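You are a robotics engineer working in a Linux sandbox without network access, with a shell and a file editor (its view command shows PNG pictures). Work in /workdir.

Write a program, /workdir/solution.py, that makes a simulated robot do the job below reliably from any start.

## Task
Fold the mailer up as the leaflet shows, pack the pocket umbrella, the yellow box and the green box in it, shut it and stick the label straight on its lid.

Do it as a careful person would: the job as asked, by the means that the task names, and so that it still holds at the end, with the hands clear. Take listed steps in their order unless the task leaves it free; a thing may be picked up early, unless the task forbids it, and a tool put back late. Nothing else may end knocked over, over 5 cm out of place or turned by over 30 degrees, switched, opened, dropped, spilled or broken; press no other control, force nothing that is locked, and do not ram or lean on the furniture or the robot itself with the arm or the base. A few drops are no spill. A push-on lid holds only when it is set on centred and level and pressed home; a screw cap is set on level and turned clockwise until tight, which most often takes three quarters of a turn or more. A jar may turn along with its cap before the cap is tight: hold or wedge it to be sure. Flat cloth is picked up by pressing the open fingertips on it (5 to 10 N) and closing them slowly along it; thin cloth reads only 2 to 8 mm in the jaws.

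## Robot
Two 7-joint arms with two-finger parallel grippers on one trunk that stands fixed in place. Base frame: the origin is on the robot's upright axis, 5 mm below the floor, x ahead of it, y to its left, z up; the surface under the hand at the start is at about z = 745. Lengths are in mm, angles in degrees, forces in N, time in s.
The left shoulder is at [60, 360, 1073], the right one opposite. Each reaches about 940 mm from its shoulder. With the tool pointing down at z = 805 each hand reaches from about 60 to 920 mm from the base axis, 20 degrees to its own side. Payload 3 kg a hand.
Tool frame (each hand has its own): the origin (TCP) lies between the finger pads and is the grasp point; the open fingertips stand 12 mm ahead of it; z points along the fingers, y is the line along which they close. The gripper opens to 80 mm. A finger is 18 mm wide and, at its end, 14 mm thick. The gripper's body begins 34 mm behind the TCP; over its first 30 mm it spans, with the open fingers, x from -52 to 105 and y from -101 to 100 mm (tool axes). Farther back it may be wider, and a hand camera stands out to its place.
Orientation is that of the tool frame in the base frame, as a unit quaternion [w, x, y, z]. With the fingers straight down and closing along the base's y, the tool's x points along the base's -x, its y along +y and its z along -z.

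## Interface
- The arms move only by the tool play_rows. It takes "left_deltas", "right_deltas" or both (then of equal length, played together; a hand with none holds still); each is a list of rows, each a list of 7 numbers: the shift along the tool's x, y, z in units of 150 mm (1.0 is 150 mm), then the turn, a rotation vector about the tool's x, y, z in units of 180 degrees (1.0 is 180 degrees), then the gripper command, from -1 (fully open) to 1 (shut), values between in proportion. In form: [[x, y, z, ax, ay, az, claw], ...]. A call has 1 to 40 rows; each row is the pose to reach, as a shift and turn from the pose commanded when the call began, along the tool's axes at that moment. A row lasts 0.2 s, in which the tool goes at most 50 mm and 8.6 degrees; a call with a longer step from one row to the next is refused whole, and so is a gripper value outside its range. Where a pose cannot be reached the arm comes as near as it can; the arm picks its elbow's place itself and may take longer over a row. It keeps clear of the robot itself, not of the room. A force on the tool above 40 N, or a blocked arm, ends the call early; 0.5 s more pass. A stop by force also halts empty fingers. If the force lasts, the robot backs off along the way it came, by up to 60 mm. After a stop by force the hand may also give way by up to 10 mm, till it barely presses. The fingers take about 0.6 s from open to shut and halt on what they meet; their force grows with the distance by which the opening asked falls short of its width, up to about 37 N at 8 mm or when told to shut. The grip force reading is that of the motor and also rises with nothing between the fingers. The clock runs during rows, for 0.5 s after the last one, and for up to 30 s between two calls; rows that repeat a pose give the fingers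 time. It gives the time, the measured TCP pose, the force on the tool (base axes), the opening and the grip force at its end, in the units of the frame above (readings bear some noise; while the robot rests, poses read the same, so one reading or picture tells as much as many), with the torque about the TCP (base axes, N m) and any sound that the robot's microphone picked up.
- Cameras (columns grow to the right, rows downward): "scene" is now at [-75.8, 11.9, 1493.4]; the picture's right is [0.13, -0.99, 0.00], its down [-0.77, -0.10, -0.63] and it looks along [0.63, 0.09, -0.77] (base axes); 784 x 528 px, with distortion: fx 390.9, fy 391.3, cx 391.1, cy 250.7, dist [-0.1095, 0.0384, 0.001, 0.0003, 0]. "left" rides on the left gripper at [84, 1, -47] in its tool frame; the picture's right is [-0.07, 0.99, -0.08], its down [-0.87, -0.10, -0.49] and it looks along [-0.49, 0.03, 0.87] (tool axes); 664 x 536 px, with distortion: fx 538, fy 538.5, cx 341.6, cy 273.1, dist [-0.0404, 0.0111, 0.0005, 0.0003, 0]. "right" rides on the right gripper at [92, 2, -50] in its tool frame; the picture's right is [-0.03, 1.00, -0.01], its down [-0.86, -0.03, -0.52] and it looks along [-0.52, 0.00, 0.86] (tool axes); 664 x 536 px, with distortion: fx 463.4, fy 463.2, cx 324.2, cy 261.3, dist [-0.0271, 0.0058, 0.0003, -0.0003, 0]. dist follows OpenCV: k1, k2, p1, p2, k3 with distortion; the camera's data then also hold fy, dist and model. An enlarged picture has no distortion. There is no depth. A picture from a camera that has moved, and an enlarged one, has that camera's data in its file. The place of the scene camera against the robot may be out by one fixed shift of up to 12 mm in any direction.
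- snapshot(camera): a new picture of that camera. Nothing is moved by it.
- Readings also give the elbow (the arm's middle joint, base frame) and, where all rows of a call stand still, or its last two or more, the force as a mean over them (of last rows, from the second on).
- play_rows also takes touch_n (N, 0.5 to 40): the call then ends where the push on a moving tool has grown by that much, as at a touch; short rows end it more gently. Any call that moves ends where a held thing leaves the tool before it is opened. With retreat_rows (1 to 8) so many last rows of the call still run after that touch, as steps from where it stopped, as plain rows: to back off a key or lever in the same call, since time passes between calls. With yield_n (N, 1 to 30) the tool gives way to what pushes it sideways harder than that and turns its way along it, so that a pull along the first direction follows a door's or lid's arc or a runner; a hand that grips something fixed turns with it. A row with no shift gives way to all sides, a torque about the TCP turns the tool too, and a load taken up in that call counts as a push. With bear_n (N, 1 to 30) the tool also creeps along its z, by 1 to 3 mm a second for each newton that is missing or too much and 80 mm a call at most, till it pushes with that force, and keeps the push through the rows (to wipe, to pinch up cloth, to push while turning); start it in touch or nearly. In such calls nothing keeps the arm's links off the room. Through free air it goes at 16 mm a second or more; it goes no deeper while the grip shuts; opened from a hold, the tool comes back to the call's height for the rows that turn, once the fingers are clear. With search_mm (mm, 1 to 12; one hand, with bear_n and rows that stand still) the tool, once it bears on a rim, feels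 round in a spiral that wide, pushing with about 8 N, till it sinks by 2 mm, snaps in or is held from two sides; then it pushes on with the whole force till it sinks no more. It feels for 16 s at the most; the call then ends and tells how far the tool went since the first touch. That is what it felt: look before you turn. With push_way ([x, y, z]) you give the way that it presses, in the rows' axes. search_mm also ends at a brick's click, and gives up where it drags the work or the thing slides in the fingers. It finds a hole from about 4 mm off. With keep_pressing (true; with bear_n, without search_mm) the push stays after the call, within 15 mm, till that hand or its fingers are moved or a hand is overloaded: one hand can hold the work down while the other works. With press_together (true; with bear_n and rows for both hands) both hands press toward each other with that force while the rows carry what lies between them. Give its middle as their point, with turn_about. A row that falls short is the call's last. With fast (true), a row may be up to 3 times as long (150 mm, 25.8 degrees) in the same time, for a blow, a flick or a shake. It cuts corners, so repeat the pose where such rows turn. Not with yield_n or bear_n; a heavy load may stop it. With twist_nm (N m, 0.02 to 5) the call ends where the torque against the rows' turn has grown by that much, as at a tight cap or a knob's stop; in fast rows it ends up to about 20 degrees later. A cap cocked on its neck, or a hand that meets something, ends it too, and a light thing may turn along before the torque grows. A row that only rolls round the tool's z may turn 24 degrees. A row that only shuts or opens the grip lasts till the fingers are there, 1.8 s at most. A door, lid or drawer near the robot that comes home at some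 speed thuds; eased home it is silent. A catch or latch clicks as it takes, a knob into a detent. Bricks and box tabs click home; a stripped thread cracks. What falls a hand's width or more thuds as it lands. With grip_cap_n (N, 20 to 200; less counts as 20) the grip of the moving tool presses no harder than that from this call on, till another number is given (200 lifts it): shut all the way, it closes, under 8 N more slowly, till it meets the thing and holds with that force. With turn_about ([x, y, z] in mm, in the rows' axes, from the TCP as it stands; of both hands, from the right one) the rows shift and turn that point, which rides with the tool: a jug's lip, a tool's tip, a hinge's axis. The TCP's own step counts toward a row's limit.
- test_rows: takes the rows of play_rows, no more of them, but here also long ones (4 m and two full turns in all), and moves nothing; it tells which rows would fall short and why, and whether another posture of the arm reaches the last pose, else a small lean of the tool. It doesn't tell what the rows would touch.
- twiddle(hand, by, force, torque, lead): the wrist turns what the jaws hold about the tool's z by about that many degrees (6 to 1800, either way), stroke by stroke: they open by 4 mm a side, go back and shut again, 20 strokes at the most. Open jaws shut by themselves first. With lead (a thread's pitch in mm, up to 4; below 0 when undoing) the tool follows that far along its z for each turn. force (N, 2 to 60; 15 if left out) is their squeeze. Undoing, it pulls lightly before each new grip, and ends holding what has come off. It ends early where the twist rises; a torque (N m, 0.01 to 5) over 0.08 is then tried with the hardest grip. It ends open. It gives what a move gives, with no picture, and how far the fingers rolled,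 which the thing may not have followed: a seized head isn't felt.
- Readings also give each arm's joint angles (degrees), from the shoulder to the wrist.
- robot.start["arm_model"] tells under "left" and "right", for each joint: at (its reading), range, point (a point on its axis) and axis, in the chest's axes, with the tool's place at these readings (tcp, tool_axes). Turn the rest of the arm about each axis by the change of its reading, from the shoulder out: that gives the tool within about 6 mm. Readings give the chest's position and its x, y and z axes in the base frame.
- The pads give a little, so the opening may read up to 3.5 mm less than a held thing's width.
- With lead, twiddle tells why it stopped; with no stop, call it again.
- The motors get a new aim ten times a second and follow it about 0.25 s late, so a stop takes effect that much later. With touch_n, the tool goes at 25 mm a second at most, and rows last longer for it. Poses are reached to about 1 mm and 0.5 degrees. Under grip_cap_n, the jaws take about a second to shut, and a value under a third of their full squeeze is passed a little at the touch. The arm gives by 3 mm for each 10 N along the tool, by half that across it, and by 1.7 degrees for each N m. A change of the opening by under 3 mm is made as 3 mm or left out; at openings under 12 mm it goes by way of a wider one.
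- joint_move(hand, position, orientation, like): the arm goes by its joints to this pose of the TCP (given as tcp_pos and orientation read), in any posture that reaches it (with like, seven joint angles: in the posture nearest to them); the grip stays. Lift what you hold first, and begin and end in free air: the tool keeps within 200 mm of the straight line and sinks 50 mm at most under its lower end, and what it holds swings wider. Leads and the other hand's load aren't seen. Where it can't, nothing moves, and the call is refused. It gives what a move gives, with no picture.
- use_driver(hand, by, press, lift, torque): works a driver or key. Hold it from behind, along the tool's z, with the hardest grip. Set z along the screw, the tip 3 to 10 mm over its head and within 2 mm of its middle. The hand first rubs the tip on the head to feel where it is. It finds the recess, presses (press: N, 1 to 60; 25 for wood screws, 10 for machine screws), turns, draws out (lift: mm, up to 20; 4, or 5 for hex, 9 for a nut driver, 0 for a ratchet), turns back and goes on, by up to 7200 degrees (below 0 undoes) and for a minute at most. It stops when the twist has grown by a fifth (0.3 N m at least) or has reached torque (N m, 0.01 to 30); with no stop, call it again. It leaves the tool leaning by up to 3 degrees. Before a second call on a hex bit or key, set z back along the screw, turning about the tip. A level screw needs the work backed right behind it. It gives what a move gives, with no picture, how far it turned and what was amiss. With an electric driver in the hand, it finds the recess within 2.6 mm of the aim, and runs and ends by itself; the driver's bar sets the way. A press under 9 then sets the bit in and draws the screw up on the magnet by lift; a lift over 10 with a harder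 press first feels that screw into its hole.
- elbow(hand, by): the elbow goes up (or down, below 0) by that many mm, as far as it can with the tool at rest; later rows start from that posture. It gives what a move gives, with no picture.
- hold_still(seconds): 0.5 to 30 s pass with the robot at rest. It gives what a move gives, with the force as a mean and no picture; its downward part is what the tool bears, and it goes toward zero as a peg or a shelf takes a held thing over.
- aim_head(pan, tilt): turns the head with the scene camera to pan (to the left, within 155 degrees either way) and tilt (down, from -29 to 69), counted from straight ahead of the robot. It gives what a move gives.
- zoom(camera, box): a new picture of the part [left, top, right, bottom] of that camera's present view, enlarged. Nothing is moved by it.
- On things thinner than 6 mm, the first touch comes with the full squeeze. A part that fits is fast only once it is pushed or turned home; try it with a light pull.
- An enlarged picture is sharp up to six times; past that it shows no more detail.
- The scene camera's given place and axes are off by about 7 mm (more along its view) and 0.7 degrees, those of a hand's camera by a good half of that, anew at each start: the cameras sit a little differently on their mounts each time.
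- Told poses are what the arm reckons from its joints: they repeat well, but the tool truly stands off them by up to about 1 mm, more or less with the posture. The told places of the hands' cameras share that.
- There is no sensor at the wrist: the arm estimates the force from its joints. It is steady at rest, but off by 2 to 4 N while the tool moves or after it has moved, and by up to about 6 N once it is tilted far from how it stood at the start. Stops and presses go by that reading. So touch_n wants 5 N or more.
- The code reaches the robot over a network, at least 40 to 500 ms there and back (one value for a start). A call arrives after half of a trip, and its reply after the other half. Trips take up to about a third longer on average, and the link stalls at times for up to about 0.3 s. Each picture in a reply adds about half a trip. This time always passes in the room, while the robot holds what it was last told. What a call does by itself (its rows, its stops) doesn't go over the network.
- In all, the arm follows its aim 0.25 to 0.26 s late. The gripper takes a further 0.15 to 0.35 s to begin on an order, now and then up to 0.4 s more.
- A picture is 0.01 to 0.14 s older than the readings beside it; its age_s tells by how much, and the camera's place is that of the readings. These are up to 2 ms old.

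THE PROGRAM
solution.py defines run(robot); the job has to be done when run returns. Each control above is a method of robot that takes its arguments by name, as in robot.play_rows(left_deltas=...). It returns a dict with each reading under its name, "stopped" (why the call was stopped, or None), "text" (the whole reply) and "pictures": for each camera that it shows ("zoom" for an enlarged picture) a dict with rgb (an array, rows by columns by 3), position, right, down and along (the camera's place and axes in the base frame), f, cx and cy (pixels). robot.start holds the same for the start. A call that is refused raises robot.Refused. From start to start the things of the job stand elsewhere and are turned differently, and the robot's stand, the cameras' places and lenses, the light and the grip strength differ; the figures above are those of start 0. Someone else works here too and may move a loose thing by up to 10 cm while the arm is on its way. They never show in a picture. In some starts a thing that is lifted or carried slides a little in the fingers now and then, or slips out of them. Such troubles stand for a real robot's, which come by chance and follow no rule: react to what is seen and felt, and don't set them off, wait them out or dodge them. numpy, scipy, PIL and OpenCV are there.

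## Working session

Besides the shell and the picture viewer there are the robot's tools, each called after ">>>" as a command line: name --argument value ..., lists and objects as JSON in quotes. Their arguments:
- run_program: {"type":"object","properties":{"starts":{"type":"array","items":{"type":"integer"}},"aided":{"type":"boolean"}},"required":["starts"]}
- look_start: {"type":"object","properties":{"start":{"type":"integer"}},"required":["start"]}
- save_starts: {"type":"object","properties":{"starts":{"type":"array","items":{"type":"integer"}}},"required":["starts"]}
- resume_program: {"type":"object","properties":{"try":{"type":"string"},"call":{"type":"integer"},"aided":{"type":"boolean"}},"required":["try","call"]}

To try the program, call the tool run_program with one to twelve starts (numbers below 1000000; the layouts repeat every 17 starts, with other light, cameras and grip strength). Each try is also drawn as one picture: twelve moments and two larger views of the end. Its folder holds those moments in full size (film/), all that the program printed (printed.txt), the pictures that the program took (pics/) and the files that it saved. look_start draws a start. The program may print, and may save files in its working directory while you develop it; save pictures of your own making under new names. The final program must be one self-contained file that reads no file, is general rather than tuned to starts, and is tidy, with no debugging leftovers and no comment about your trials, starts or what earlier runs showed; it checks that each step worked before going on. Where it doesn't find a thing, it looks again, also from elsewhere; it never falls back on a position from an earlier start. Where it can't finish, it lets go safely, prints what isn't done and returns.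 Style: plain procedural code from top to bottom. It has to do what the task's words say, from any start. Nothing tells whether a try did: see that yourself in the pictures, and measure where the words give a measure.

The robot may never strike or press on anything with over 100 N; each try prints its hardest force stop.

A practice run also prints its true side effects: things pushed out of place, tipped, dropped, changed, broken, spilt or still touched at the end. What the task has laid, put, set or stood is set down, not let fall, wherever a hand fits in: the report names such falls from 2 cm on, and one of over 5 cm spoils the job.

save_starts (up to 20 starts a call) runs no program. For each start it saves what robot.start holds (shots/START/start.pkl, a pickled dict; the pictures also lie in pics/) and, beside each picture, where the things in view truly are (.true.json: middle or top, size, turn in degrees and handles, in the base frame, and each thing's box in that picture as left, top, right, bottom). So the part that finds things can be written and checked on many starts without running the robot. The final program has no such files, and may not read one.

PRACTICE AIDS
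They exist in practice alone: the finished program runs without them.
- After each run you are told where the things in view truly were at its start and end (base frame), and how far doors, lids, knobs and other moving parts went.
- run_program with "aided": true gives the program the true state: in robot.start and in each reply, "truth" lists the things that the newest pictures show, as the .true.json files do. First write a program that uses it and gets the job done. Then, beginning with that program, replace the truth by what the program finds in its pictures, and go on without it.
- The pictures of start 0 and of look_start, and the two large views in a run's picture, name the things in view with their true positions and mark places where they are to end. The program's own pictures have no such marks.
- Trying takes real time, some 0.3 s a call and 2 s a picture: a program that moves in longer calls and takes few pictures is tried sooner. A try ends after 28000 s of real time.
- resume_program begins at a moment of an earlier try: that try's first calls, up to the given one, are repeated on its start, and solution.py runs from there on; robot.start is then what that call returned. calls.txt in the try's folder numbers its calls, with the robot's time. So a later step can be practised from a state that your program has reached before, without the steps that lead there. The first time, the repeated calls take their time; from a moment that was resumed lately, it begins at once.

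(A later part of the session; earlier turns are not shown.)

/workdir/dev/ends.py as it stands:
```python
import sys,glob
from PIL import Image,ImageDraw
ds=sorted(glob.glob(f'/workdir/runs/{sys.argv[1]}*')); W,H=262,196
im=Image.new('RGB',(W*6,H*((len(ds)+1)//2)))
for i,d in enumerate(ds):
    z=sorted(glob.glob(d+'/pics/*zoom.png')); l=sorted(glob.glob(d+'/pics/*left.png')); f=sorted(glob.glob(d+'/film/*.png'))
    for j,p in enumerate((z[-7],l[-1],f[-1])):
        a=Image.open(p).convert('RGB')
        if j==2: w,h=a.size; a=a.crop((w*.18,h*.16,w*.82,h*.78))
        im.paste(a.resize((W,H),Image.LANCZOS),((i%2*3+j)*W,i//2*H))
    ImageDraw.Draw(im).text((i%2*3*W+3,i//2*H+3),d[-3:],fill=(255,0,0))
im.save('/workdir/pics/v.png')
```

>>> run_program --starts '[256,257,258,259,260,261,262,263,264,265,266,267]'

```text
start 256: the program ran to its end; ended at 815 s after 417 calls; force stops 0; side effects: none; picture: runs/157_start256/film.png
truly, at the start (base frame, mm): mailer middle [443.0, -82.0, 743.0], turned -105.0 degrees; pocket umbrella middle [644.0, 209.0, 754.0], turned -65.0 degrees; mailer inside top [447.0, -83.0, 744.0], turned -105.0 degrees; yellow box middle [668.0, 362.0, 752.0], turned -12.0 degrees; green box middle [361.0, -380.0, 753.0], turned -114.0 degrees; label middle [652.0, -321.0, 816.0], turned -101.0 degrees; mailer right lid wing middle [588.0, -239.0, 743.0], turned to 0.0 degrees (shut 90.0, open 0.0); mailer right back ear middle [496.0, -228.0, 743.0], turned to 0.0 degrees (shut 90.0, open 0.0); label feeder middle [689.0, -328.0, 779.0], turned -101.0 degrees; mailer lid middle [616.0, -129.0, 743.0], turned to -0.0 degrees (shut 90.0, open 0.0); mailer back wall middle [531.0, -106.0, 743.0], turned to -0.0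 degrees (shut 90.0, open 0.0); mailer right outer wall middle [408.0, -210.0, 743.0], turned to 0.0 degrees (shut 90.0, open 0.0); mailer left inner wall middle [495.0, 108.0, 743.0], turned to 0.0 degrees (shut 90.0, open 0.0); mailer right wall top middle [400.0, -241.0, 743.0], turned to 0.0 degrees (shut 90.0, open 0.0); mailer right inner wall middle [391.0, -271.0, 743.0], turned to 0.0 degrees (shut 90.0, open 0.0); mailer left wall top middle [487.0, 77.0, 743.0], turned to 0.0 degrees (shut 90.0, open 0.0)
truly, at the end (base frame, mm): label middle [510.0, -9.0, 800.0], turned -90.0 degrees; label feeder middle [689.0, -328.0, 779.0], turned -101.0 degrees
truly, parts that move: mailer right lid wing turns from 90 (shut) to 0 (open) degrees: 0 at the start, 0 to 120.4 on the way, 88.9 at the end; mailer right back ear turns from 90 (shut) to 0 (open) degrees: 0 at the start, 0 to 155.9 on the way, 89.5 at the end; mailer lid turns from 90 (shut) to 0 (open) degrees: -0 at the start, -29.9 to 91.5 on the way, 91.5 at the end; mailer back wall turns from 90 (shut) to 0 (open) degrees: -0 at the start, -0 to 91.3 on the way, 90.7 at the end; mailer right outer wall turns from 90 (shut) to 0 (open) degrees: 0 at the start, 0 to 90.5 on the way, 89.5 at the end; mailer left inner wall turns from 90 (shut) to 0 (open) degrees: 0 at the start, 0 to 105.3 on the way, 89.8 at the end; mailer right wall top turns from 90 (shut) to 0 (open) degrees: 0 at the start, 0 to 99.2 on the way, 88.9 at the end; mailer right inner wall turns from 90 (shut) to 0 (open) degrees: 0 at the start, 0 to 107.9 on the way, 90.4 at the end
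Trying again: the left arm stopped: stopped in row 7 (left hand): the held thing left the tool; the commanded pose is now the measured one.
The mailer is folded, packed, shut and labelled.

start 257: the program ran to its end; ended at 875 s after 437 calls; force stops 0; side effects: none; picture: runs/157_start257/film.png
truly, at the start (base frame, mm): mailer middle [541.0, -32.0, 748.0], turned 103.0 degrees; pocket umbrella middle [609.0, 430.0, 760.0], turned -65.0 degrees; mailer inside top [537.0, -33.0, 750.0], turned 103.0 degrees; yellow box middle [541.0, 294.0, 758.0], turned 149.0 degrees; green box middle [438.0, -290.0, 758.0], turned -79.0 degrees; label middle [534.0, -370.0, 822.0], turned -53.0 degrees; mailer right inner wall middle [497.0, 159.0, 748.0], turned to 0.0 degrees (shut 90.0, open 0.0); mailer right wall top middle [504.0, 128.0, 748.0], turned to 0.0 degrees (shut 90.0, open 0.0); mailer right outer wall middle [511.0, 97.0, 748.0], turned to 0.0 degrees (shut 90.0, open 0.0); mailer right front ear middle [599.0, 112.0, 748.0], turned to -0.0 degrees (shut 90.0, open 0.0); label feeder middle [564.0, -347.0, 784.0], turned -53.0 degrees; mailer left inner wall middle [586.0, -224.0, 748.0], turned to 0.0 degrees (shut 90.0, open 0.0); mailer left wall top middle [579.0, -193.0, 748.0], turned to 0.0 degrees (shut 90.0, open 0.0); mailer left outer wall middle [571.0, -161.0, 748.0], turned to 0.0 degrees (shut 90.0, open 0.0); mailer left front ear middle [657.0, -136.0, 748.0], turned to -0.0 degrees (shut 90.0, open 0.0); mailer right back ear middle [426.0, 72.0, 748.0], turned to 0.0 degrees (shut 90.0, open 0.0)
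truly, at the end (base frame, mm): label middle [515.0, -16.0, 806.0], turned -92.0 degrees; label feeder middle [564.0, -347.0, 784.0], turned -53.0 degrees
truly, parts that move: mailer right inner wall turns from 90 (shut) to 0 (open) degrees: 0 at the start, 0 to 105.5 on the way, 89.7 at the end; mailer right wall top turns from 90 (shut) to 0 (open) degrees: 0 at the start, 0 to 99.1 on the way, 89.6 at the end; mailer right outer wall turns from 90 (shut) to 0 (open) degrees: 0 at the start, 0 to 90.5 on the way, 89.5 at the end; mailer right front ear turns from 90 (shut) to 0 (open) degrees: -0 at the start, -0 to 158.5 on the way, 89.5 at the end; mailer left inner wall turns from 90 (shut) to 0 (open) degrees: 0 at the start, 0 to 106.8 on the way, 89.9 at the end; mailer left wall top turns from 90 (shut) to 0 (open) degrees: 0 at the start, 0 to 99.4 on the way, 89.4 at the end; mailer left outer wall turns from 90 (shut) to 0 (open) degrees: 0 at the start, -0.1 to 90.5 on the way, 89.5 at the end; mailer left front ear turns from 90 (shut) to 0 (open) degrees: -0 at the start, -0 to 156.1 on the way, 89.5 at the end
The mailer is folded, packed, shut and labelled.

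start 258: the program ran to its end; ended at 936 s after 441 calls; force stops 0; side effects: none; picture: runs/157_start258/film.png
truly, at the start (base frame, mm): mailer middle [485.0, 46.0, 743.0], turned -107.0 degrees; pocket umbrella middle [605.0, 329.0, 754.0], turned -161.0 degrees; mailer inside top [489.0, 45.0, 744.0], turned -107.0 degrees; yellow box middle [603.0, 430.0, 753.0], turned -132.0 degrees; green box middle [474.0, -385.0, 754.0], turned 108.0 degrees; label middle [623.0, -274.0, 816.0], turned -108.0 degrees; mailer left inner wall middle [542.0, 234.0, 743.0], turned to 0.0 degrees (shut 90.0, open 0.0); mailer left wall top middle [533.0, 204.0, 743.0], turned to 0.0 degrees (shut 90.0, open 0.0); mailer left outer wall middle [523.0, 173.0, 743.0], turned to 0.0 degrees (shut 90.0, open 0.0); mailer left back ear middle [607.0, 142.0, 743.0], turned to 0.0 degrees (shut 90.0, open 0.0); mailer left front ear middle [436.0, 193.0, 743.0], turned to -0.0 degrees (shut 90.0, open 0.0); label feeder middle [660.0, -286.0, 779.0], turned -108.0 degrees; mailer left lid wing middle [691.0, 103.0, 743.0], turned to 0.0 degrees (shut 90.0, open 0.0); mailer right lid wing middle [626.0, -115.0, 743.0], turned to 0.0 degrees (shut 90.0, open 0.0); mailer back wall middle [572.0, 20.0, 743.0], turned to -0.0 degrees (shut 90.0, open 0.0); mailer front wall middle [399.0, 72.0, 743.0], turned to 0.0 degrees (shut 90.0, open 0.0)
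truly, at the end (base frame, mm): label middle [522.0, 41.0, 800.0], turned -90.0 degrees; mailer left wall top middle [519.0, 165.0, 801.0], turned to 89.5 degrees (shut 90.0, open 0.0); mailer left outer wall middle [519.0, 169.0, 772.0], turned to 89.5 degrees (shut 90.0, open 0.0); label feeder middle [660.0, -286.0, 779.0], turned -108.0 degrees; mailer left inner wall middle [520.0, 161.0, 772.0], turned to 89.8 degrees (shut 90.0, open 0.0)
truly, parts that move: mailer left inner wall turns from 90 (shut) to 0 (open) degrees: 0 at the start, 0 to 107 on the way, 89.8 at the end; mailer left wall top turns from 90 (shut) to 0 (open) degrees: 0 at the start, 0 to 99.3 on the way, 89.5 at the end; mailer left outer wall turns from 90 (shut) to 0 (open) degrees: 0 at the start, 0 to 90.5 on the way, 89.5 at the end; mailer left back ear turns from 90 (shut) to 0 (open) degrees: 0 at the start, -0.1 to 157.7 on the way, 89.5 at the end; mailer left front ear turns from 90 (shut) to 0 (open) degrees: -0 at the start, -0 to 156.6 on the way, 89.5 at the end; mailer left lid wing turns from 90 (shut) to 0 (open) degrees: 0 at the start, -0.4 to 119.7 on the way, 88.9 at the end; mailer right lid wing turns from 90 (shut) to 0 (open) degrees: 0 at the start, 0 to 120.4 on the way, 88.9 at the end; mailer back wall turns from 90 (shut) to 0 (open) degrees: -0 at the start, -0 to 91.3 on the way, 90.7 at the end
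Trying again: the right arm stopped: stopped in row 4 (right hand): the held thing left the tool; the commanded pose is now the measured one.
The mailer is folded, packed, shut and labelled.

start 259: the program ran to its end; ended at 864 s after 426 calls; force stops 0; side effects: none; picture: runs/157_start259/film.png
truly, at the start (base frame, mm): mailer middle [504.0, 141.0, 744.0], turned -97.0 degrees; pocket umbrella middle [662.0, 352.0, 755.0], turned -125.0 degrees; mailer inside top [508.0, 140.0, 745.0], turned -97.0 degrees; yellow box middle [433.0, -137.0, 753.0], turned 158.0 degrees; green box middle [441.0, 425.0, 754.0], turned -64.0 degrees; label middle [566.0, -255.0, 817.0], turned -107.0 degrees; label feeder middle [602.0, -266.0, 780.0], turned -107.0 degrees; mailer left inner wall middle [527.0, 336.0, 744.0], turned to 0.0 degrees (shut 90.0, open 0.0); mailer left wall top middle [524.0, 304.0, 744.0], turned to 0.0 degrees (shut 90.0, open 0.0); mailer left outer wall middle [520.0, 272.0, 744.0], turned to -0.0 degrees (shut 90.0, open 0.0); mailer left front ear middle [431.0, 278.0, 744.0], turned to -0.0 degrees (shut 90.0, open 0.0); mailer left back ear middle [608.0, 257.0, 744.0], turned to 0.0 degrees (shut 90.0, open 0.0); mailer right back ear middle [578.0, 4.0, 744.0], turned to 0.0 degrees (shut 90.0, open 0.0); mailer right inner wall middle [481.0, -55.0, 744.0], turned to 0.0 degrees (shut 90.0, open 0.0); mailer right lid wing middle [671.0, 7.0, 744.0], turned to 0.0 degrees (shut 90.0, open 0.0); mailer right wall top middle [485.0, -23.0, 744.0], turned to 0.0 degrees (shut 90.0, open 0.0)
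truly, at the end (base frame, mm): label middle [523.0, 51.0, 801.0], turned -91.0 degrees; mailer left wall top middle [523.0, 174.0, 802.0], turned to 89.9 degrees (shut 90.0, open 0.0); label feeder middle [602.0, -266.0, 780.0], turned -107.0 degrees; mailer left outer wall middle [523.0, 177.0, 773.0], turned to 89.5 degrees (shut 90.0, open 0.0); mailer left inner wall middle [523.0, 170.0, 773.0], turned to 89.4 degrees (shut 90.0, open 0.0)
truly, parts that move: mailer left inner wall turns from 90 (shut) to 0 (open) degrees: 0 at the start, 0 to 108.8 on the way, 89.4 at the end; mailer left wall top turns from 90 (shut) to 0 (open) degrees: 0 at the start, 0 to 99.2 on the way, 89.9 at the end; mailer left outer wall turns from 90 (shut) to 0 (open) degrees: -0 at the start, -0 to 90.5 on the way, 89.5 at the end; mailer left front ear turns from 90 (shut) to 0 (open) degrees: -0 at the start, -0 to 155.4 on the way, 89.5 at the end; mailer left back ear turns from 90 (shut) to 0 (open) degrees: 0 at the start, 0 to 156.2 on the way, 89.5 at the end; mailer right back ear turns from 90 (shut) to 0 (open) degrees: 0 at the start, 0 to 152.9 on the way, 89.5 at the end; mailer right inner wall turns from 90 (shut) to 0 (open) degrees: 0 at the start, 0 to 106.7 on the way, 90.1 at the end; mailer right lid wing turns from 90 (shut) to 0 (open) degrees: 0 at the start, -0.1 to 120.4 on the way, 88.9 at the end
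The mailer is folded, packed, shut and labelled.

start 260: the program ran to its end; ended at 874 s after 449 calls; force stops 0; side effects: none; picture: runs/157_start260/film.png
truly, at the start (base frame, mm): mailer middle [593.0, 94.0, 734.0], turned 141.0 degrees; pocket umbrella middle [637.0, 312.0, 746.0], turned -77.0 degrees; mailer inside top [590.0, 91.0, 736.0], turned 141.0 degrees; yellow box middle [490.0, 294.0, 744.0], turned -143.0 degrees; green box middle [586.0, -468.0, 746.0], turned -23.0 degrees; label middle [758.0, -387.0, 808.0], turned -116.0 degrees; mailer right front ear middle [549.0, 243.0, 734.0], turned to -0.0 degrees (shut 90.0, open 0.0); mailer right outer wall middle [489.0, 177.0, 734.0], turned to 0.0 degrees (shut 90.0, open 0.0); mailer right wall top middle [464.0, 198.0, 734.0], turned to 0.0 degrees (shut 90.0, open 0.0); mailer right inner wall middle [439.0, 218.0, 734.0], turned to 0.0 degrees (shut 90.0, open 0.0); mailer left lid wing middle [567.0, -118.0, 734.0], turned to 0.0 degrees (shut 90.0, open 0.0); mailer front wall middle [649.0, 164.0, 734.0], turned to 0.0 degrees (shut 90.0, open 0.0); label feeder middle [792.0, -403.0, 770.0], turned -116.0 degrees; mailer right back ear middle [438.0, 104.0, 734.0], turned to 0.0 degrees (shut 90.0, open 0.0); mailer tuck flap middle [427.0, -112.0, 734.0], turned to -0.0 degrees (shut 90.0, open 0.0); mailer back wall middle [536.0, 24.0, 734.0], turned to -0.0 degrees (shut 90.0, open 0.0)
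truly, at the end (base frame, mm): label middle [520.0, -28.0, 792.0], turned -89.0 degrees
truly, parts that move: mailer right front ear turns from 90 (shut) to 0 (open) degrees: -0 at the start, -0 to 160.7 on the way, 89.5 at the end; mailer right outer wall turns from 90 (shut) to 0 (open) degrees: 0 at the start, -0.5 to 90.5 on the way, 89.5 at the end; mailer right wall top turns from 90 (shut) to 0 (open) degrees: 0 at the start, 0 to 99.2 on the way, 88.4 at the end; mailer right inner wall turns from 90 (shut) to 0 (open) degrees: 0 at the start, 0 to 110.8 on the way, 90.9 at the end; mailer left lid wing turns from 90 (shut) to 0 (open) degrees: 0 at the start, -0.4 to 118.6 on the way, 88.9 at the end; mailer front wall turns from 90 (shut) to 0 (open) degrees: 0 at the start, 0 to 89.7 on the way, 89.4 at the end; mailer right back ear turns from 90 (shut) to 0 (open) degrees: 0 at the start, 0 to 152.2 on the way, 89.5 at the end; mailer tuck flap turns from 90 (shut) to 0 (open) degrees: -0 at the start, -1.1 to 114.7 on the way, 88 at the end
The mailer is folded, packed, shut and labelled.

start 261: the program ran to its end; ended at 954 s after 455 calls; force stops 0; side effects: none; picture: runs/157_start261/film.png
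truly, at the start (base frame, mm): mailer middle [528.0, -36.0, 751.0], turned -25.0 degrees; pocket umbrella middle [555.0, 336.0, 763.0], turned 100.0 degrees; mailer inside top [530.0, -33.0, 753.0], turned -25.0 degrees; yellow box middle [526.0, -251.0, 761.0], turned -72.0 degrees; green box middle [449.0, 327.0, 761.0], turned -53.0 degrees; label middle [624.0, -331.0, 825.0], turned -70.0 degrees; mailer left lid wing middle [503.0, 176.0, 751.0], turned to 0.0 degrees (shut 90.0, open 0.0); mailer tuck flap middle [641.0, 203.0, 751.0], turned to -0.0 degrees (shut 90.0, open 0.0); label feeder middle [660.0, -318.0, 787.0], turned -70.0 degrees; mailer lid middle [605.0, 126.0, 751.0], turned to -0.0 degrees (shut 90.0, open 0.0); mailer left back ear middle [451.0, 99.0, 751.0], turned to 0.0 degrees (shut 90.0, open 0.0); mailer right front ear middle [605.0, -171.0, 751.0], turned to -0.0 degrees (shut 90.0, open 0.0); mailer back wall middle [567.0, 46.0, 751.0], turned to -0.0 degrees (shut 90.0, open 0.0); mailer front wall middle [490.0, -118.0, 751.0], turned to 0.0 degrees (shut 90.0, open 0.0); mailer left outer wall middle [408.0, 20.0, 751.0], turned to 0.0 degrees (shut 90.0, open 0.0); mailer left wall top middle [379.0, 34.0, 751.0], turned to 0.0 degrees (shut 90.0, open 0.0)
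truly, at the end (base frame, mm): label middle [514.0, -24.0, 809.0], turned -90.0 degrees; label feeder middle [660.0, -318.0, 787.0], turned -70.0 degrees
truly, parts that move: mailer left lid wing turns from 90 (shut) to 0 (open) degrees: 0 at the start, -0.1 to 119.4 on the way, 88.9 at the end; mailer tuck flap turns from 90 (shut) to 0 (open) degrees: -0 at the start, -1.2 to 113.4 on the way, 88 at the end; mailer lid turns from 90 (shut) to 0 (open) degrees: -0 at the start, -51.4 to 91.5 on the way, 91.5 at the end; mailer left back ear turns from 90 (shut) to 0 (open) degrees: 0 at the start, 0 to 156.1 on the way, 89.5 at the end; mailer right front ear turns from 90 (shut) to 0 (open) degrees: -0 at the start, -0 to 157.6 on the way, 89.5 at the end; mailer back wall turns from 90 (shut) to 0 (open) degrees: -0 at the start, -0 to 91.3 on the way, 90.7 at the end; mailer front wall turns from 90 (shut) to 0 (open) degrees: 0 at the start, 0 to 89.4 on the way, 89.4 at the end; mailer left outer wall turns from 90 (shut) to 0 (open) degrees: 0 at the start, 0 to 90.5 on the way, 89.5 at the end
Trying again: the left arm stopped: stopped in row 7 (left hand): the held thing left the tool; the commanded pose is now the measured one.
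The mailer is folded, packed, shut and labelled.

start 262: the program ran to its end; ended at 934 s after 475 calls; force stops 0; side effects: none; picture: runs/157_start262/film.png
truly, at the start (base frame, mm): mailer middle [499.0, 30.0, 747.0], turned 42.0 degrees; pocket umbrella middle [570.0, 427.0, 759.0], turned -38.0 degrees; mailer inside top [496.0, 33.0, 749.0], turned 42.0 degrees; yellow box middle [635.0, 287.0, 757.0], turned -5.0 degrees; green box middle [442.0, -216.0, 758.0], turned 119.0 degrees; label middle [605.0, -327.0, 821.0], turned -119.0 degrees; label feeder middle [638.0, -346.0, 783.0], turned -119.0 degrees; mailer right lid wing middle [462.0, 240.0, 747.0], turned to 0.0 degrees (shut 90.0, open 0.0); mailer right back ear middle [534.0, 181.0, 747.0], turned to 0.0 degrees (shut 90.0, open 0.0); mailer left front ear middle [464.0, -121.0, 747.0], turned to -0.0 degrees (shut 90.0, open 0.0); mailer front wall middle [559.0, -37.0, 747.0], turned to 0.0 degrees (shut 90.0, open 0.0); mailer lid middle [379.0, 163.0, 747.0], turned to -0.0 degrees (shut 90.0, open 0.0); mailer right wall top middle [622.0, 140.0, 747.0], turned to 0.0 degrees (shut 90.0, open 0.0); mailer right outer wall middle [598.0, 118.0, 747.0], turned to 0.0 degrees (shut 90.0, open 0.0); mailer right inner wall middle [645.0, 161.0, 747.0], turned to 0.0 degrees (shut 90.0, open 0.0); mailer back wall middle [438.0, 97.0, 747.0], turned to -0.0 degrees (shut 90.0, open 0.0)
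truly, at the end (base frame, mm): label middle [524.0, -15.0, 805.0], turned -90.0 degrees; label feeder middle [638.0, -346.0, 783.0], turned -119.0 degrees
truly, parts that move: mailer right lid wing turns from 90 (shut) to 0 (open) degrees: 0 at the start, -0.6 to 119.5 on the way, 88.9 at the end; mailer right back ear turns from 90 (shut) to 0 (open) degrees: 0 at the start, 0 to 154.5 on the way, 89.5 at the end; mailer left front ear turns from 90 (shut) to 0 (open) degrees: -0 at the start, -0 to 159.4 on the way, 89.5 at the end; mailer front wall turns from 90 (shut) to 0 (open) degrees: 0 at the start, 0 to 89.4 on the way, 89.4 at the end; mailer lid turns from 90 (shut) to 0 (open) degrees: -0 at the start, -27 to 91.5 on the way, 91.5 at the end; mailer right wall top turns from 90 (shut) to 0 (open) degrees: 0 at the start, 0 to 99.2 on the way, 89.8 at the end; mailer right outer wall turns from 90 (shut) to 0 (open) degrees: 0 at the start, 0 to 90.5 on the way, 89.5 at the end; mailer right inner wall turns from 90 (shut) to 0 (open) degrees: 0 at the start, 0 to 107.1 on the way, 89.5 at the end
Trying again: the yellow box could not be taken up.
The mailer is folded, packed, shut and labelled.

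start 263: the program ran to its end; ended at 526 s after 403 calls; force stops 0; side effects: none; picture: runs/157_start263/film.png
truly, at the start (base frame, mm): mailer middle [424.0, -41.0, 732.0], turned -76.0 degrees; pocket umbrella middle [516.0, 371.0, 743.0], turned 130.0 degrees; mailer inside top [428.0, -40.0, 734.0], turned -76.0 degrees; yellow box middle [290.0, 270.0, 741.0], turned -67.0 degrees; green box middle [353.0, -289.0, 742.0], turned 146.0 degrees; label middle [626.0, -342.0, 806.0], turned -96.0 degrees; label feeder middle [664.0, -346.0, 768.0], turned -96.0 degrees; mailer right inner wall middle [473.0, -232.0, 732.0], turned to 0.0 degrees (shut 90.0, open 0.0); mailer right back ear middle [542.0, -143.0, 732.0], turned to 0.0 degrees (shut 90.0, open 0.0); mailer left lid wing middle [572.0, 113.0, 732.0], turned to 0.0 degrees (shut 90.0, open 0.0); mailer right wall top middle [465.0, -201.0, 732.0], turned to 0.0 degrees (shut 90.0, open 0.0); mailer right outer wall middle [457.0, -170.0, 732.0], turned to 0.0 degrees (shut 90.0, open 0.0); mailer right lid wing middle [627.0, -107.0, 732.0], turned to 0.0 degrees (shut 90.0, open 0.0); mailer left back ear middle [480.0, 104.0, 732.0], turned to 0.0 degrees (shut 90.0, open 0.0); mailer right front ear middle [369.0, -187.0, 732.0], turned to -0.0 degrees (shut 90.0, open 0.0); mailer tuck flap middle [681.0, 23.0, 732.0], turned to -0.0 degrees (shut 90.0, open 0.0)
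truly, at the end (base frame, mm): mailer middle [424.0, -41.0, 732.0], turned -76.0 degrees; pocket umbrella middle [582.0, 421.0, 743.0], turned 130.0 degrees; mailer inside top [428.0, -40.0, 734.0], turned -76.0 degrees; yellow box middle [425.0, 475.0, 741.0], turned -67.0 degrees; green box middle [353.0, -289.0, 742.0], turned 146.0 degrees; label middle [626.0, -342.0, 806.0], turned -96.0 degrees; mailer right inner wall middle [473.0, -232.0, 732.0], turned to -0.0 degrees (shut 90.0, open 0.0); label feeder middle [664.0, -346.0, 768.0], turned -96.0 degrees; mailer right wall top middle [465.0, -201.0, 732.0], turned to -0.0 degrees (shut 90.0, open 0.0); mailer right front ear middle [369.0, -186.0, 732.0], turned to 0.0 degrees (shut 90.0, open 0.0)
truly, parts that move: mailer right inner wall turns from 90 (shut) to 0 (open) degrees: 0 at the start, 0 to 0 on the way, -0 at the end; mailer right back ear turns from 90 (shut) to 0 (open) degrees: 0 at the start, 0 to 0 on the way, 0 at the end; mailer left lid wing turns from 90 (shut) to 0 (open) degrees: 0 at the start, 0 to 0 on the way, 0 at the end; mailer right wall top turns from 90 (shut) to 0 (open) degrees: 0 at the start, 0 to 0 on the way, -0 at the end; mailer right outer wall turns from 90 (shut) to 0 (open) degrees: 0 at the start, 0 to 0 on the way, 0 at the end; mailer right lid wing turns from 90 (shut) to 0 (open) degrees: 0 at the start, 0 to 0 on the way, 0 at the end; mailer left back ear turns from 90 (shut) to 0 (open) degrees: 0 at the start, 0 to 0 on the way, 0 at the end; mailer right front ear turns from 90 (shut) to 0 (open) degrees: -0 at the start, -0 to -0 on the way, 0 at the end
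Trying again: the green box could not be taken up.
Trying again: the green box could not be taken up.
Trying again: the green box could not be taken up.
Trying again: the green box could not be taken up.
Trying again: the green box could not be taken up.
Trying again: the green box could not be taken up.
Trying again: the green box could not be taken up.
Stopped: the green box could not be moved out of the way. Not done: make room, turn the blank, raise the front and back walls, fold the ears in, fold the right side, fold the left side, pack the items, shut the lid, lay the label on the lid, press the label on.

start 264: the program ran to its end; ended at 873 s after 420 calls; force stops 0; side effects: pocket umbrella was let fall 2 cm into its place; picture: runs/157_start264/film.png
truly, at the start (base frame, mm): mailer middle [426.0, 68.0, 740.0], turned -72.0 degrees; pocket umbrella middle [650.0, 374.0, 751.0], turned -84.0 degrees; mailer inside top [430.0, 69.0, 742.0], turned -72.0 degrees; yellow box middle [426.0, 417.0, 750.0], turned -126.0 degrees; green box middle [464.0, -199.0, 751.0], turned 44.0 degrees; label middle [628.0, -191.0, 814.0], turned -86.0 degrees; mailer right back ear middle [550.0, -26.0, 740.0], turned to 0.0 degrees (shut 90.0, open 0.0); mailer right inner wall middle [485.0, -119.0, 740.0], turned to 0.0 degrees (shut 90.0, open 0.0); mailer right wall top middle [476.0, -89.0, 740.0], turned to 0.0 degrees (shut 90.0, open 0.0); mailer right outer wall middle [466.0, -58.0, 740.0], turned to 0.0 degrees (shut 90.0, open 0.0); label feeder middle [666.0, -188.0, 776.0], turned -86.0 degrees; mailer left back ear middle [473.0, 216.0, 740.0], turned to 0.0 degrees (shut 90.0, open 0.0); mailer left lid wing middle [564.0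, 231.0, 740.0], turned to 0.0 degrees (shut 90.0, open 0.0); mailer left inner wall middle [367.0, 256.0, 740.0], turned to 0.0 degrees (shut 90.0, open 0.0); mailer right lid wing middle [633.0, 14.0, 740.0], turned to 0.0 degrees (shut 90.0, open 0.0); mailer left wall top middle [376.0, 225.0, 740.0], turned to 0.0 degrees (shut 90.0, open 0.0)
truly, at the end (base frame, mm): label middle [499.0, 109.0, 797.0], turned -95.0 degrees; mailer left wall top middle [506.0, 231.0, 798.0], turned to 90.4 degrees (shut 90.0, open 0.0); mailer left outer wall middle [506.0, 235.0, 769.0], turned to 89.5 degrees (shut 90.0, open 0.0); mailer left inner wall middle [505.0, 227.0, 770.0], turned to 88.9 degrees (shut 90.0, open 0.0); mailer lid middle [503.0, 131.0, 796.0], turned to 91.5 degrees (shut 90.0, open 0.0); mailer front wall middle [441.0, 133.0, 769.0], turned to 89.4 degrees (shut 90.0, open 0.0); mailer tuck flap middle [444.0, 133.0, 768.0], turned to 88.0 degrees (shut 90.0, open 0.0)
truly, parts that move: mailer right back ear turns from 90 (shut) to 0 (open) degrees: 0 at the start, 0 to 155.3 on the way, 89.5 at the end; mailer right inner wall turns from 90 (shut) to 0 (open) degrees: 0 at the start, 0 to 105.6 on the way, 90.2 at the end; mailer right wall top turns from 90 (shut) to 0 (open) degrees: 0 at the start, 0 to 99.2 on the way, 89.1 at the end; mailer right outer wall turns from 90 (shut) to 0 (open) degrees: 0 at the start, 0 to 90.5 on the way, 89.5 at the end; mailer left back ear turns from 90 (shut) to 0 (open) degrees: 0 at the start, 0 to 157.9 on the way, 89.5 at the end; mailer left lid wing turns from 90 (shut) to 0 (open) degrees: 0 at the start, -0.1 to 119.8 on the way, 88.9 at the end; mailer left inner wall turns from 90 (shut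) to 0 (open) degrees: 0 at the start, 0 to 108.1 on the way, 88.9 at the end; mailer right lid wing turns from 90 (shut) to 0 (open) degrees: 0 at the start, -0.3 to 120.2 on the way, 88.9 at the end
The mailer is folded, packed, shut and labelled.

start 265: the program ran to its end; ended at 837 s after 427 calls; force stops 1, the hardest at 40 N; side effects: none; picture: runs/157_start265/film.png
truly, at the start (base frame, mm): mailer middle [406.0, 46.0, 748.0], turned -75.0 degrees; pocket umbrella middle [410.0, 414.0, 760.0], turned -107.0 degrees; mailer inside top [410.0, 47.0, 750.0], turned -75.0 degrees; yellow box middle [516.0, 348.0, 758.0], turned 144.0 degrees; green box middle [302.0, -269.0, 759.0], turned -22.0 degrees; label middle [381.0, -331.0, 822.0], turned -113.0 degrees; mailer right inner wall middle [458.0, -143.0, 748.0], turned to 0.0 degrees (shut 90.0, open 0.0); mailer right wall top middle [450.0, -113.0, 748.0], turned to 0.0 degrees (shut 90.0, open 0.0); mailer left lid wing middle [550.0, 204.0, 748.0], turned to 0.0 degrees (shut 90.0, open 0.0); mailer right outer wall middle [441.0, -81.0, 748.0], turned to 0.0 degrees (shut 90.0, open 0.0); mailer right back ear middle [526.0, -53.0, 748.0], turned to 0.0 degrees (shut 90.0, open 0.0); label feeder middle [416.0, -346.0, 784.0], turned -113.0 degrees; mailer left back ear middle [458.0, 193.0, 748.0], turned to 0.0 degrees (shut 90.0, open 0.0); mailer right front ear middle [354.0, -100.0, 748.0], turned to -0.0 degrees (shut 90.0, open 0.0); mailer right lid wing middle [611.0, -15.0, 748.0], turned to 0.0 degrees (shut 90.0, open 0.0); mailer lid middle [579.0, 94.0, 748.0], turned to -0.0 degrees (shut 90.0, open 0.0)
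truly, at the end (base frame, mm): mailer middle [519.0, 0.0, 748.0], turned -90.0 degrees; label middle [519.0, -25.0, 806.0], turned -88.0 degrees; label feeder middle [416.0, -346.0, 784.0], turned -113.0 degrees
truly, parts that move: mailer right inner wall turns from 90 (shut) to 0 (open) degrees: 0 at the start, 0 to 109.8 on the way, 89.8 at the end; mailer right wall top turns from 90 (shut) to 0 (open) degrees: 0 at the start, 0 to 99.2 on the way, 89.5 at the end; mailer left lid wing turns from 90 (shut) to 0 (open) degrees: 0 at the start, 0 to 119.8 on the way, 88.9 at the end; mailer right outer wall turns from 90 (shut) to 0 (open) degrees: 0 at the start, 0 to 90.5 on the way, 89.5 at the end; mailer right back ear turns from 90 (shut) to 0 (open) degrees: 0 at the start, 0 to 154.8 on the way, 89.5 at the end; mailer left back ear turns from 90 (shut) to 0 (open) degrees: 0 at the start, 0 to 155.7 on the way, 89.5 at the end; mailer right front ear turns from 90 (shut) to 0 (open) degrees: -0 at the start, -0 to 158.7 on the way, 89.5 at the end; mailer right lid wing turns from 90 (shut) to 0 (open) degrees: 0 at the start, -0.1 to 120.1 on the way, 88.9 at the end
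Trying again: the left arm stopped: stopped in row 15 (left hand): the held thing left the tool; the commanded pose is now the measured one.
The mailer is folded, packed, shut and labelled.

start 266: the program ran to its end; ended at 905 s after 431 calls; force stops 0; side effects: none; picture: runs/157_start266/film.png
truly, at the start (base frame, mm): mailer middle [467.0, 166.0, 743.0], turned -2.0 degrees; pocket umbrella middle [528.0, 591.0, 754.0], turned 119.0 degrees; mailer inside top [467.0, 170.0, 744.0], turned -2.0 degrees; yellow box middle [287.0, 550.0, 753.0], turned -53.0 degrees; green box middle [323.0, -83.0, 753.0], turned -81.0 degrees; label middle [490.0, -182.0, 816.0], turned -85.0 degrees; mailer left lid wing middle [360.0, 351.0, 743.0], turned to 0.0 degrees (shut 90.0, open 0.0); mailer tuck flap middle [476.0, 431.0, 743.0], turned to -0.0 degrees (shut 90.0, open 0.0); mailer front wall middle [464.0, 76.0, 743.0], turned to 0.0 degrees (shut 90.0, open 0.0); mailer lid middle [473.0, 346.0, 743.0], turned to -0.0 degrees (shut 90.0, open 0.0); mailer left back ear middle [343.0, 260.0, 743.0], turned to 0.0 degrees (shut 90.0, open 0.0); mailer right front ear middle [591.0, 73.0, 743.0], turned to -0.0 degrees (shut 90.0, open 0.0); label feeder middle [527.0, -179.0, 779.0], turned -85.0 degrees; mailer left front ear middle [337.0, 81.0, 743.0], turned to -0.0 degrees (shut 90.0, open 0.0); mailer back wall middle [470.0, 257.0, 743.0], turned to -0.0 degrees (shut 90.0, open 0.0); mailer right outer wall middle [600.0, 162.0, 743.0], turned to 0.0 degrees (shut 90.0, open 0.0)
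truly, at the end (base frame, mm): label middle [496.0, 124.0, 800.0], turned -93.0 degrees; mailer left wall top middle [499.0, 247.0, 801.0], turned to 91.1 degrees (shut 90.0, open 0.0); mailer left outer wall middle [499.0, 250.0, 772.0], turned to 89.5 degrees (shut 90.0, open 0.0); mailer left inner wall middle [499.0, 243.0, 772.0], turned to 88.2 degrees (shut 90.0, open 0.0); mailer lid middle [499.0, 146.0, 798.0], turned to 91.5 degrees (shut 90.0, open 0.0); label feeder middle [527.0, -179.0, 779.0], turned -85.0 degrees; mailer front wall middle [436.0, 147.0, 771.0], turned to 89.4 degrees (shut 90.0, open 0.0); mailer tuck flap middle [439.0, 147.0, 770.0], turned to 88.0 degrees (shut 90.0, open 0.0)
truly, parts that move: mailer left lid wing turns from 90 (shut) to 0 (open) degrees: 0 at the start, -0.5 to 120.5 on the way, 88.9 at the end; mailer tuck flap turns from 90 (shut) to 0 (open) degrees: -0 at the start, -0.1 to 114.7 on the way, 88 at the end; mailer front wall turns from 90 (shut) to 0 (open) degrees: 0 at the start, 0 to 89.8 on the way, 89.4 at the end; mailer lid turns from 90 (shut) to 0 (open) degrees: -0 at the start, -50.8 to 91.5 on the way, 91.5 at the end; mailer left back ear turns from 90 (shut) to 0 (open) degrees: 0 at the start, 0 to 158.5 on the way, 89.5 at the end; mailer right front ear turns from 90 (shut) to 0 (open) degrees: -0 at the start, -0 to 156.6 on the way, 89.5 at the end; mailer left front ear turns from 90 (shut) to 0 (open) degrees: -0 at the start, -0 to 157.6 on the way, 89.5 at the end; mailer back wall turns from 90 (shut) to 0 (open) degrees: -0 at the start, -0 to 91.3 on the way, 90.7 at the end
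The mailer is folded, packed, shut and labelled.

start 267: the program ran to its end; ended at 1102 s after 455 calls; force stops 0; side effects: none; picture: runs/157_start267/film.png
truly, at the start (base frame, mm): mailer middle [644.0, -81.0, 750.0], turned 70.0 degrees; pocket umbrella middle [554.0, 376.0, 762.0], turned -14.0 degrees; mailer inside top [640.0, -79.0, 752.0], turned 70.0 degrees; yellow box middle [574.0, 222.0, 760.0], turned 81.0 degrees; green box middle [447.0, -356.0, 760.0], turned -126.0 degrees; label middle [537.0, -423.0, 824.0], turned -80.0 degrees; mailer right inner wall middle [713.0, 104.0, 750.0], turned to 0.0 degrees (shut 90.0, open 0.0); mailer right back ear middle [605.0, 70.0, 750.0], turned to 0.0 degrees (shut 90.0, open 0.0); mailer right wall top middle [702.0, 74.0, 750.0], turned to 0.0 degrees (shut 90.0, open 0.0); mailer right lid wing middle [514.0, 89.0, 750.0], turned to 0.0 degrees (shut 90.0, open 0.0); mailer left inner wall middle [575.0, -265.0, 750.0], turned to 0.0 degrees (shut 90.0, open 0.0); mailer left back ear middle [516.0, -169.0, 750.0], turned to 0.0 degrees (shut 90.0, open 0.0); label feeder middle [574.0, -416.0, 786.0], turned -80.0 degrees; mailer right outer wall middle [690.0, 43.0, 750.0], turned to 0.0 degrees (shut 90.0, open 0.0); mailer left wall top middle [586.0, -235.0, 750.0], turned to 0.0 degrees (shut 90.0, open 0.0); mailer left outer wall middle [598.0, -205.0, 750.0], turned to 0.0 degrees (shut 90.0, open 0.0)
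truly, at the end (base frame, mm): label middle [523.0, -24.0, 808.0], turned -90.0 degrees; label feeder middle [574.0, -416.0, 786.0], turned -80.0 degrees
truly, parts that move: mailer right inner wall turns from 90 (shut) to 0 (open) degrees: 0 at the start, 0 to 109.6 on the way, 91 at the end; mailer right back ear turns from 90 (shut) to 0 (open) degrees: 0 at the start, 0 to 154.2 on the way, 89.5 at the end; mailer right wall top turns from 90 (shut) to 0 (open) degrees: 0 at the start, 0 to 99.3 on the way, 88.3 at the end; mailer right lid wing turns from 90 (shut) to 0 (open) degrees: 0 at the start, -0.4 to 120.4 on the way, 88.9 at the end; mailer left inner wall turns from 90 (shut) to 0 (open) degrees: 0 at the start, 0 to 107.7 on the way, 90 at the end; mailer left back ear turns from 90 (shut) to 0 (open) degrees: 0 at the start, 0 to 159.3 on the way, 89.5 at the end; mailer right outer wall turns from 90 (shut) to 0 (open) degrees: 0 at the start, 0 to 90.5 on the way, 89.5 at the end; mailer left wall top turns from 90 (shut) to 0 (open) degrees: 0 at the start, 0 to 99.3 on the way, 89.3 at the end
The mailer is folded, packed, shut and labelled.
```

```bash
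cd /workdir && python3 dev/ends.py 157; sed -n 1,34p src/24_things.py; sed -n 62,162p src/24_things.py; sed -n 36,66p runs/157_start263/calls.txt | tr '\n' ';'; ls runs/157_start263/pics | grep png | sed -n 20,45p | tr '\n' ' '
```

```text
# ---------------------------------------------------------------- seeing the table and what stands on it

ITEMS = ("pocket umbrella", "yellow box", "green box")
SIZES = {"pocket umbrella": (145, 43, 25), "yellow box": (62, 36, 22), "green box": (70, 37, 24),
         "label feeder": (119, 107, 73)}
LABEL = rectangle(-30, 30, -45, 45)
TABLE = rectangle(4, 590, -595, 595)


def find_table(view, near):
    """The table's frame: the middle of its front edge, x inward."""
    def falls(turn):
        image, seen = from_above(view, view["tone"][..., 2].copy(), flat_pose(*near, turn), xs, ys)
        return [np.clip(slope, -0.3, 0.3) * seen for slope in np.gradient(blurred(image, 0.7))]

    xs, ys = np.arange(-450, 300, 2.0), np.arange(-900, 900, 2.0)
    turn = max(np.arange(-20, 20, 0.5), key=lambda turn: falls(turn)[0][:, 200:700].sum(1).max())
    inward, leftward = falls(turn)
    front = inward[:, 200:700].sum(1).argmax()
    ends = np.mean(np.clip(blurred(leftward, 1.5), -0.03, 0.03)[front + 5:front + 220], 0)
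    return flat_pose(*near, turn) @ pose([xs[front], ys[np.argmax(ends[:300] - ends[600:]) + 300], 0])


def region(view, frame, outline):
    """The part of a picture that shows a level outline."""
    mask = np.zeros(view["tone"].shape[:2], np.uint8)
    return cv2.fillPoly(mask, [np.round(project(view, carry(frame, along_outline(outline, 10)[0]))).astype(np.int32)], 1) > 0


def table_top(view):
    return region(view, state["table"], TABLE)



def blob_of(view, name, level, near):
    """The patch that has this thing's size as well, or None."""
    blobs = []
    for hull in patches(view, name, level):
        middle = on_level(view, hull.mean(0), state["table"][2, 3])[0]
        model = project(view, middle + solid(name, SIZES[name])).astype(np.float32)
        ratio = (cv2.contourArea(hull) + 1) / (cv2.contourArea(cv2.convexHull(model)) + 1)
        if 0.5 < ratio < 1.8 and in_picture(view, hull).all() and (near is None or norm(middle - near) < 150):
            blobs.append((abs(np.log(ratio)), hull))
    return min(blobs, key=lambda blob: blob[0])[1] if blobs else None


def lies_there(view, name):
    """Whether a close picture, which may hold only part of an item, shows it where it is thought to lie."""
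    place, (length, width, height) = state["things"][name]
    inset = along_outline(rectangle(8 - length / 2, length / 2 - 8, 13 - width / 2, width / 2 - 13), 4)[0] + height * Z
    pixels = project(view, carry(place, inset))
    pixels = pixels[in_picture(view, pixels, 6)].tolist()
    return any(sum(cv2.pointPolygonTest(hull, pixel, False) > 0 for pixel in pixels) >= 0.9 * len(pixels)
               for hull in patches(view, name, 0.8))


def solid(name, size):
    """Points whose convex hull is the thing."""
    section = [(-1, -1), (-1, 1), (1, -1), (1, 1)]
    if name == "pocket umbrella":
        section = [(y * across, z * high) for y, z in section for across, high in ((1, 0.3), (0.8, 0.8), (0.3, 1))]
    return np.array([(x, y, z + 1) for x in (-1, 1) for y, z in section]) * size / 2


def fit_solid(name, sights):
    """Fits a thing's place, turn and size to its outlines in some views."""
    size, height = np.array(SIZES[name]), state["table"][2, 3]
    ways = np.array([cos(np.arange(0, 360, 7.5)), sin(np.arange(0, 360, 7.5))])

    def errors(numbers):
        points = carry(flat_pose(*numbers[:2], height, numbers[2]), solid(name, numbers[3:]))
        return np.concatenate([((project(view, points) @ ways).max(0) - (hull @ ways).max(0) - 0.7)
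                               * norm(points[0] - view["pose"][:3, 3]) / view["focal"][0] for view, hull in sights]
                              + [50 * (numbers[3:] / size - 1)])

    middle = on_level(sights[0][0], sights[0][1].mean(0), height + size[2] / 2)[0]
    return min((least_squares(errors, np.r_[middle[:2], turn, size], loss="soft_l1", max_nfev=20)
                for turn in range(0, 180, 45)), key=lambda fit: fit.cost)


def fit_thing(views, name, near=None):
    """A thing's pose on the table and its size, from the views that show it whole, or None."""
    found = []
    for level in (1, 0.8, 1.25):
        sights = [(view, hull) for view in views for hull in [blob_of(view, name, level, near)] if hull is not None]
        if sights:
            fit = fit_solid(name, sights)
            found.append((max(np.std(fit.fun) / 3.5, *abs(fit.x[3:] / SIZES[name] - 1) / [0.25, 0.35, 0.45]), *fit.x))
            if min(found)[0] < 0.5:
                break
    state["debug"] = min(found) if found else None
    if not found or min(found)[0] > 1:
        return None
    _, x, y, turn, *size = min(found)
    return flat_pose(x, y, state["table"][2, 3], turn), np.array(size)


def contents(view):
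    """The items that show in the tray's opening, each with how far to the right it lies."""
    rim = up(state["box"], WALL)
    opening, found = region(view, rim, rectangle(-93, 93, -58, 58)), {}
    card = np.percentile(colour_of(view, "yellow box")[opening], 70)
    for name, level, share in zip(ITEMS, (1.3, card + 0.65, 0.9), (0.12, 0.02, 0.02)):
        pixels = np.argwhere(opening & (colour_of(view, name) > level))[:, ::-1]
        if len(pixels) > share * opening.sum():
            found[name] = carry(inv(rim), on_level(view, pixels.mean(0), rim[2, 3]))[0, 0]
    return found


def fit_label(views, frame, freedom):
    """Fits the label's pose to its edges against what it lies on. Also gives the share of them that fit."""
    def errors(numbers):
        trial = frame @ flat_pose(*numbers * freedom)
        return np.concatenate([misfit(view, carry(trial, points), normals @ trial[:3, :3].T, pixels)[falls > 0.15]
                               for view, (pixels, falls) in zip(views, edges)])

    points, normals = along_outline(LABEL, 3, 2)
    images = [cv2.morphologyEx(blurred(view["tone"][..., 2], 0.6), cv2.MORPH_CLOSE, np.ones((7, 7))) for view in views]
    numbers = np.zeros(4)
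    for reach in (12, 6, 3):
        trial = frame @ flat_pose(*numbers * freedom)
        edges = [find_edges(view, image, carry(trial, points), normals @ trial[:3, :3].T, reach)
                 for view, image in zip(views, images)]
        numbers = least_squares(lambda trial: np.r_[errors(trial), trial], numbers, loss="cauchy", f_scale=reach / 4).x
    return frame @ flat_pose(*numbers * freedom), np.sum(abs(errors(numbers)) < 1) / (len(points) * len(views))


def label_on_feeder(views, feeder):
    """The label's pose: its free end, toward -y, stands out over the feeder's front."""
    tops = [feeder[0] @ flat_pose(0, 0, SIZES["label feeder"][2] + 1.5, turn) for turn in range(0, 360, 90)]
    image = brightness(views[0])
    top = max(tops, key=lambda top: from_above(views[0], image, top, np.arange(-20, 21), np.arange(-45, -10))[0].mean())
    return fit_label(views, top @ pose(-43 * Y), [10, 10, len(views) - 1, 5])
36 70.3 s snapshot;37 70.5 s zoom;38 70.8 s snapshot;39 71.2 s snapshot;40 71.7 s snapshot;41 72.1 s snapshot;42 72.4 s snapshot;43 75.5 s play_rows;44 75.7 s snapshot;45 75.9 s snapshot;46 78.6 s joint_move;47 82.0 s play_rows;48 82.2 s snapshot;49 85.3 s joint_move;50 85.5 s zoom;51 87.6 s joint_move;52 89.5 s play_rows;53 89.6 s snapshot;54 89.8 s zoom;55 91.6 s play_rows;56 91.7 s snapshot;57 93.2 s play_rows;58 94.2 s joint_move;59 95.7 s play_rows;60 95.8 s snapshot;61 96.0 s zoom;62 97.8 s play_rows;63 97.9 s snapshot;64 99.6 s play_rows;65 100.6 s joint_move;66 102.0 s play_rows;044_scene.png 045_zoom.png 046_scene.png 047_left.png 048_scene.png 049_right.png 050_scene.png 052_left.png 053_scene.png 057_right.png 059_zoom.png 063_right.png 064_zoom.png 066_right.png 071_right.png 072_zoom.png 074_right.png 079_right.png 080_zoom.png 082_right.png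 092_right.png 093_zoom.png 096_right.png 110_scene.png 111_zoom.png 114_left.png 
```

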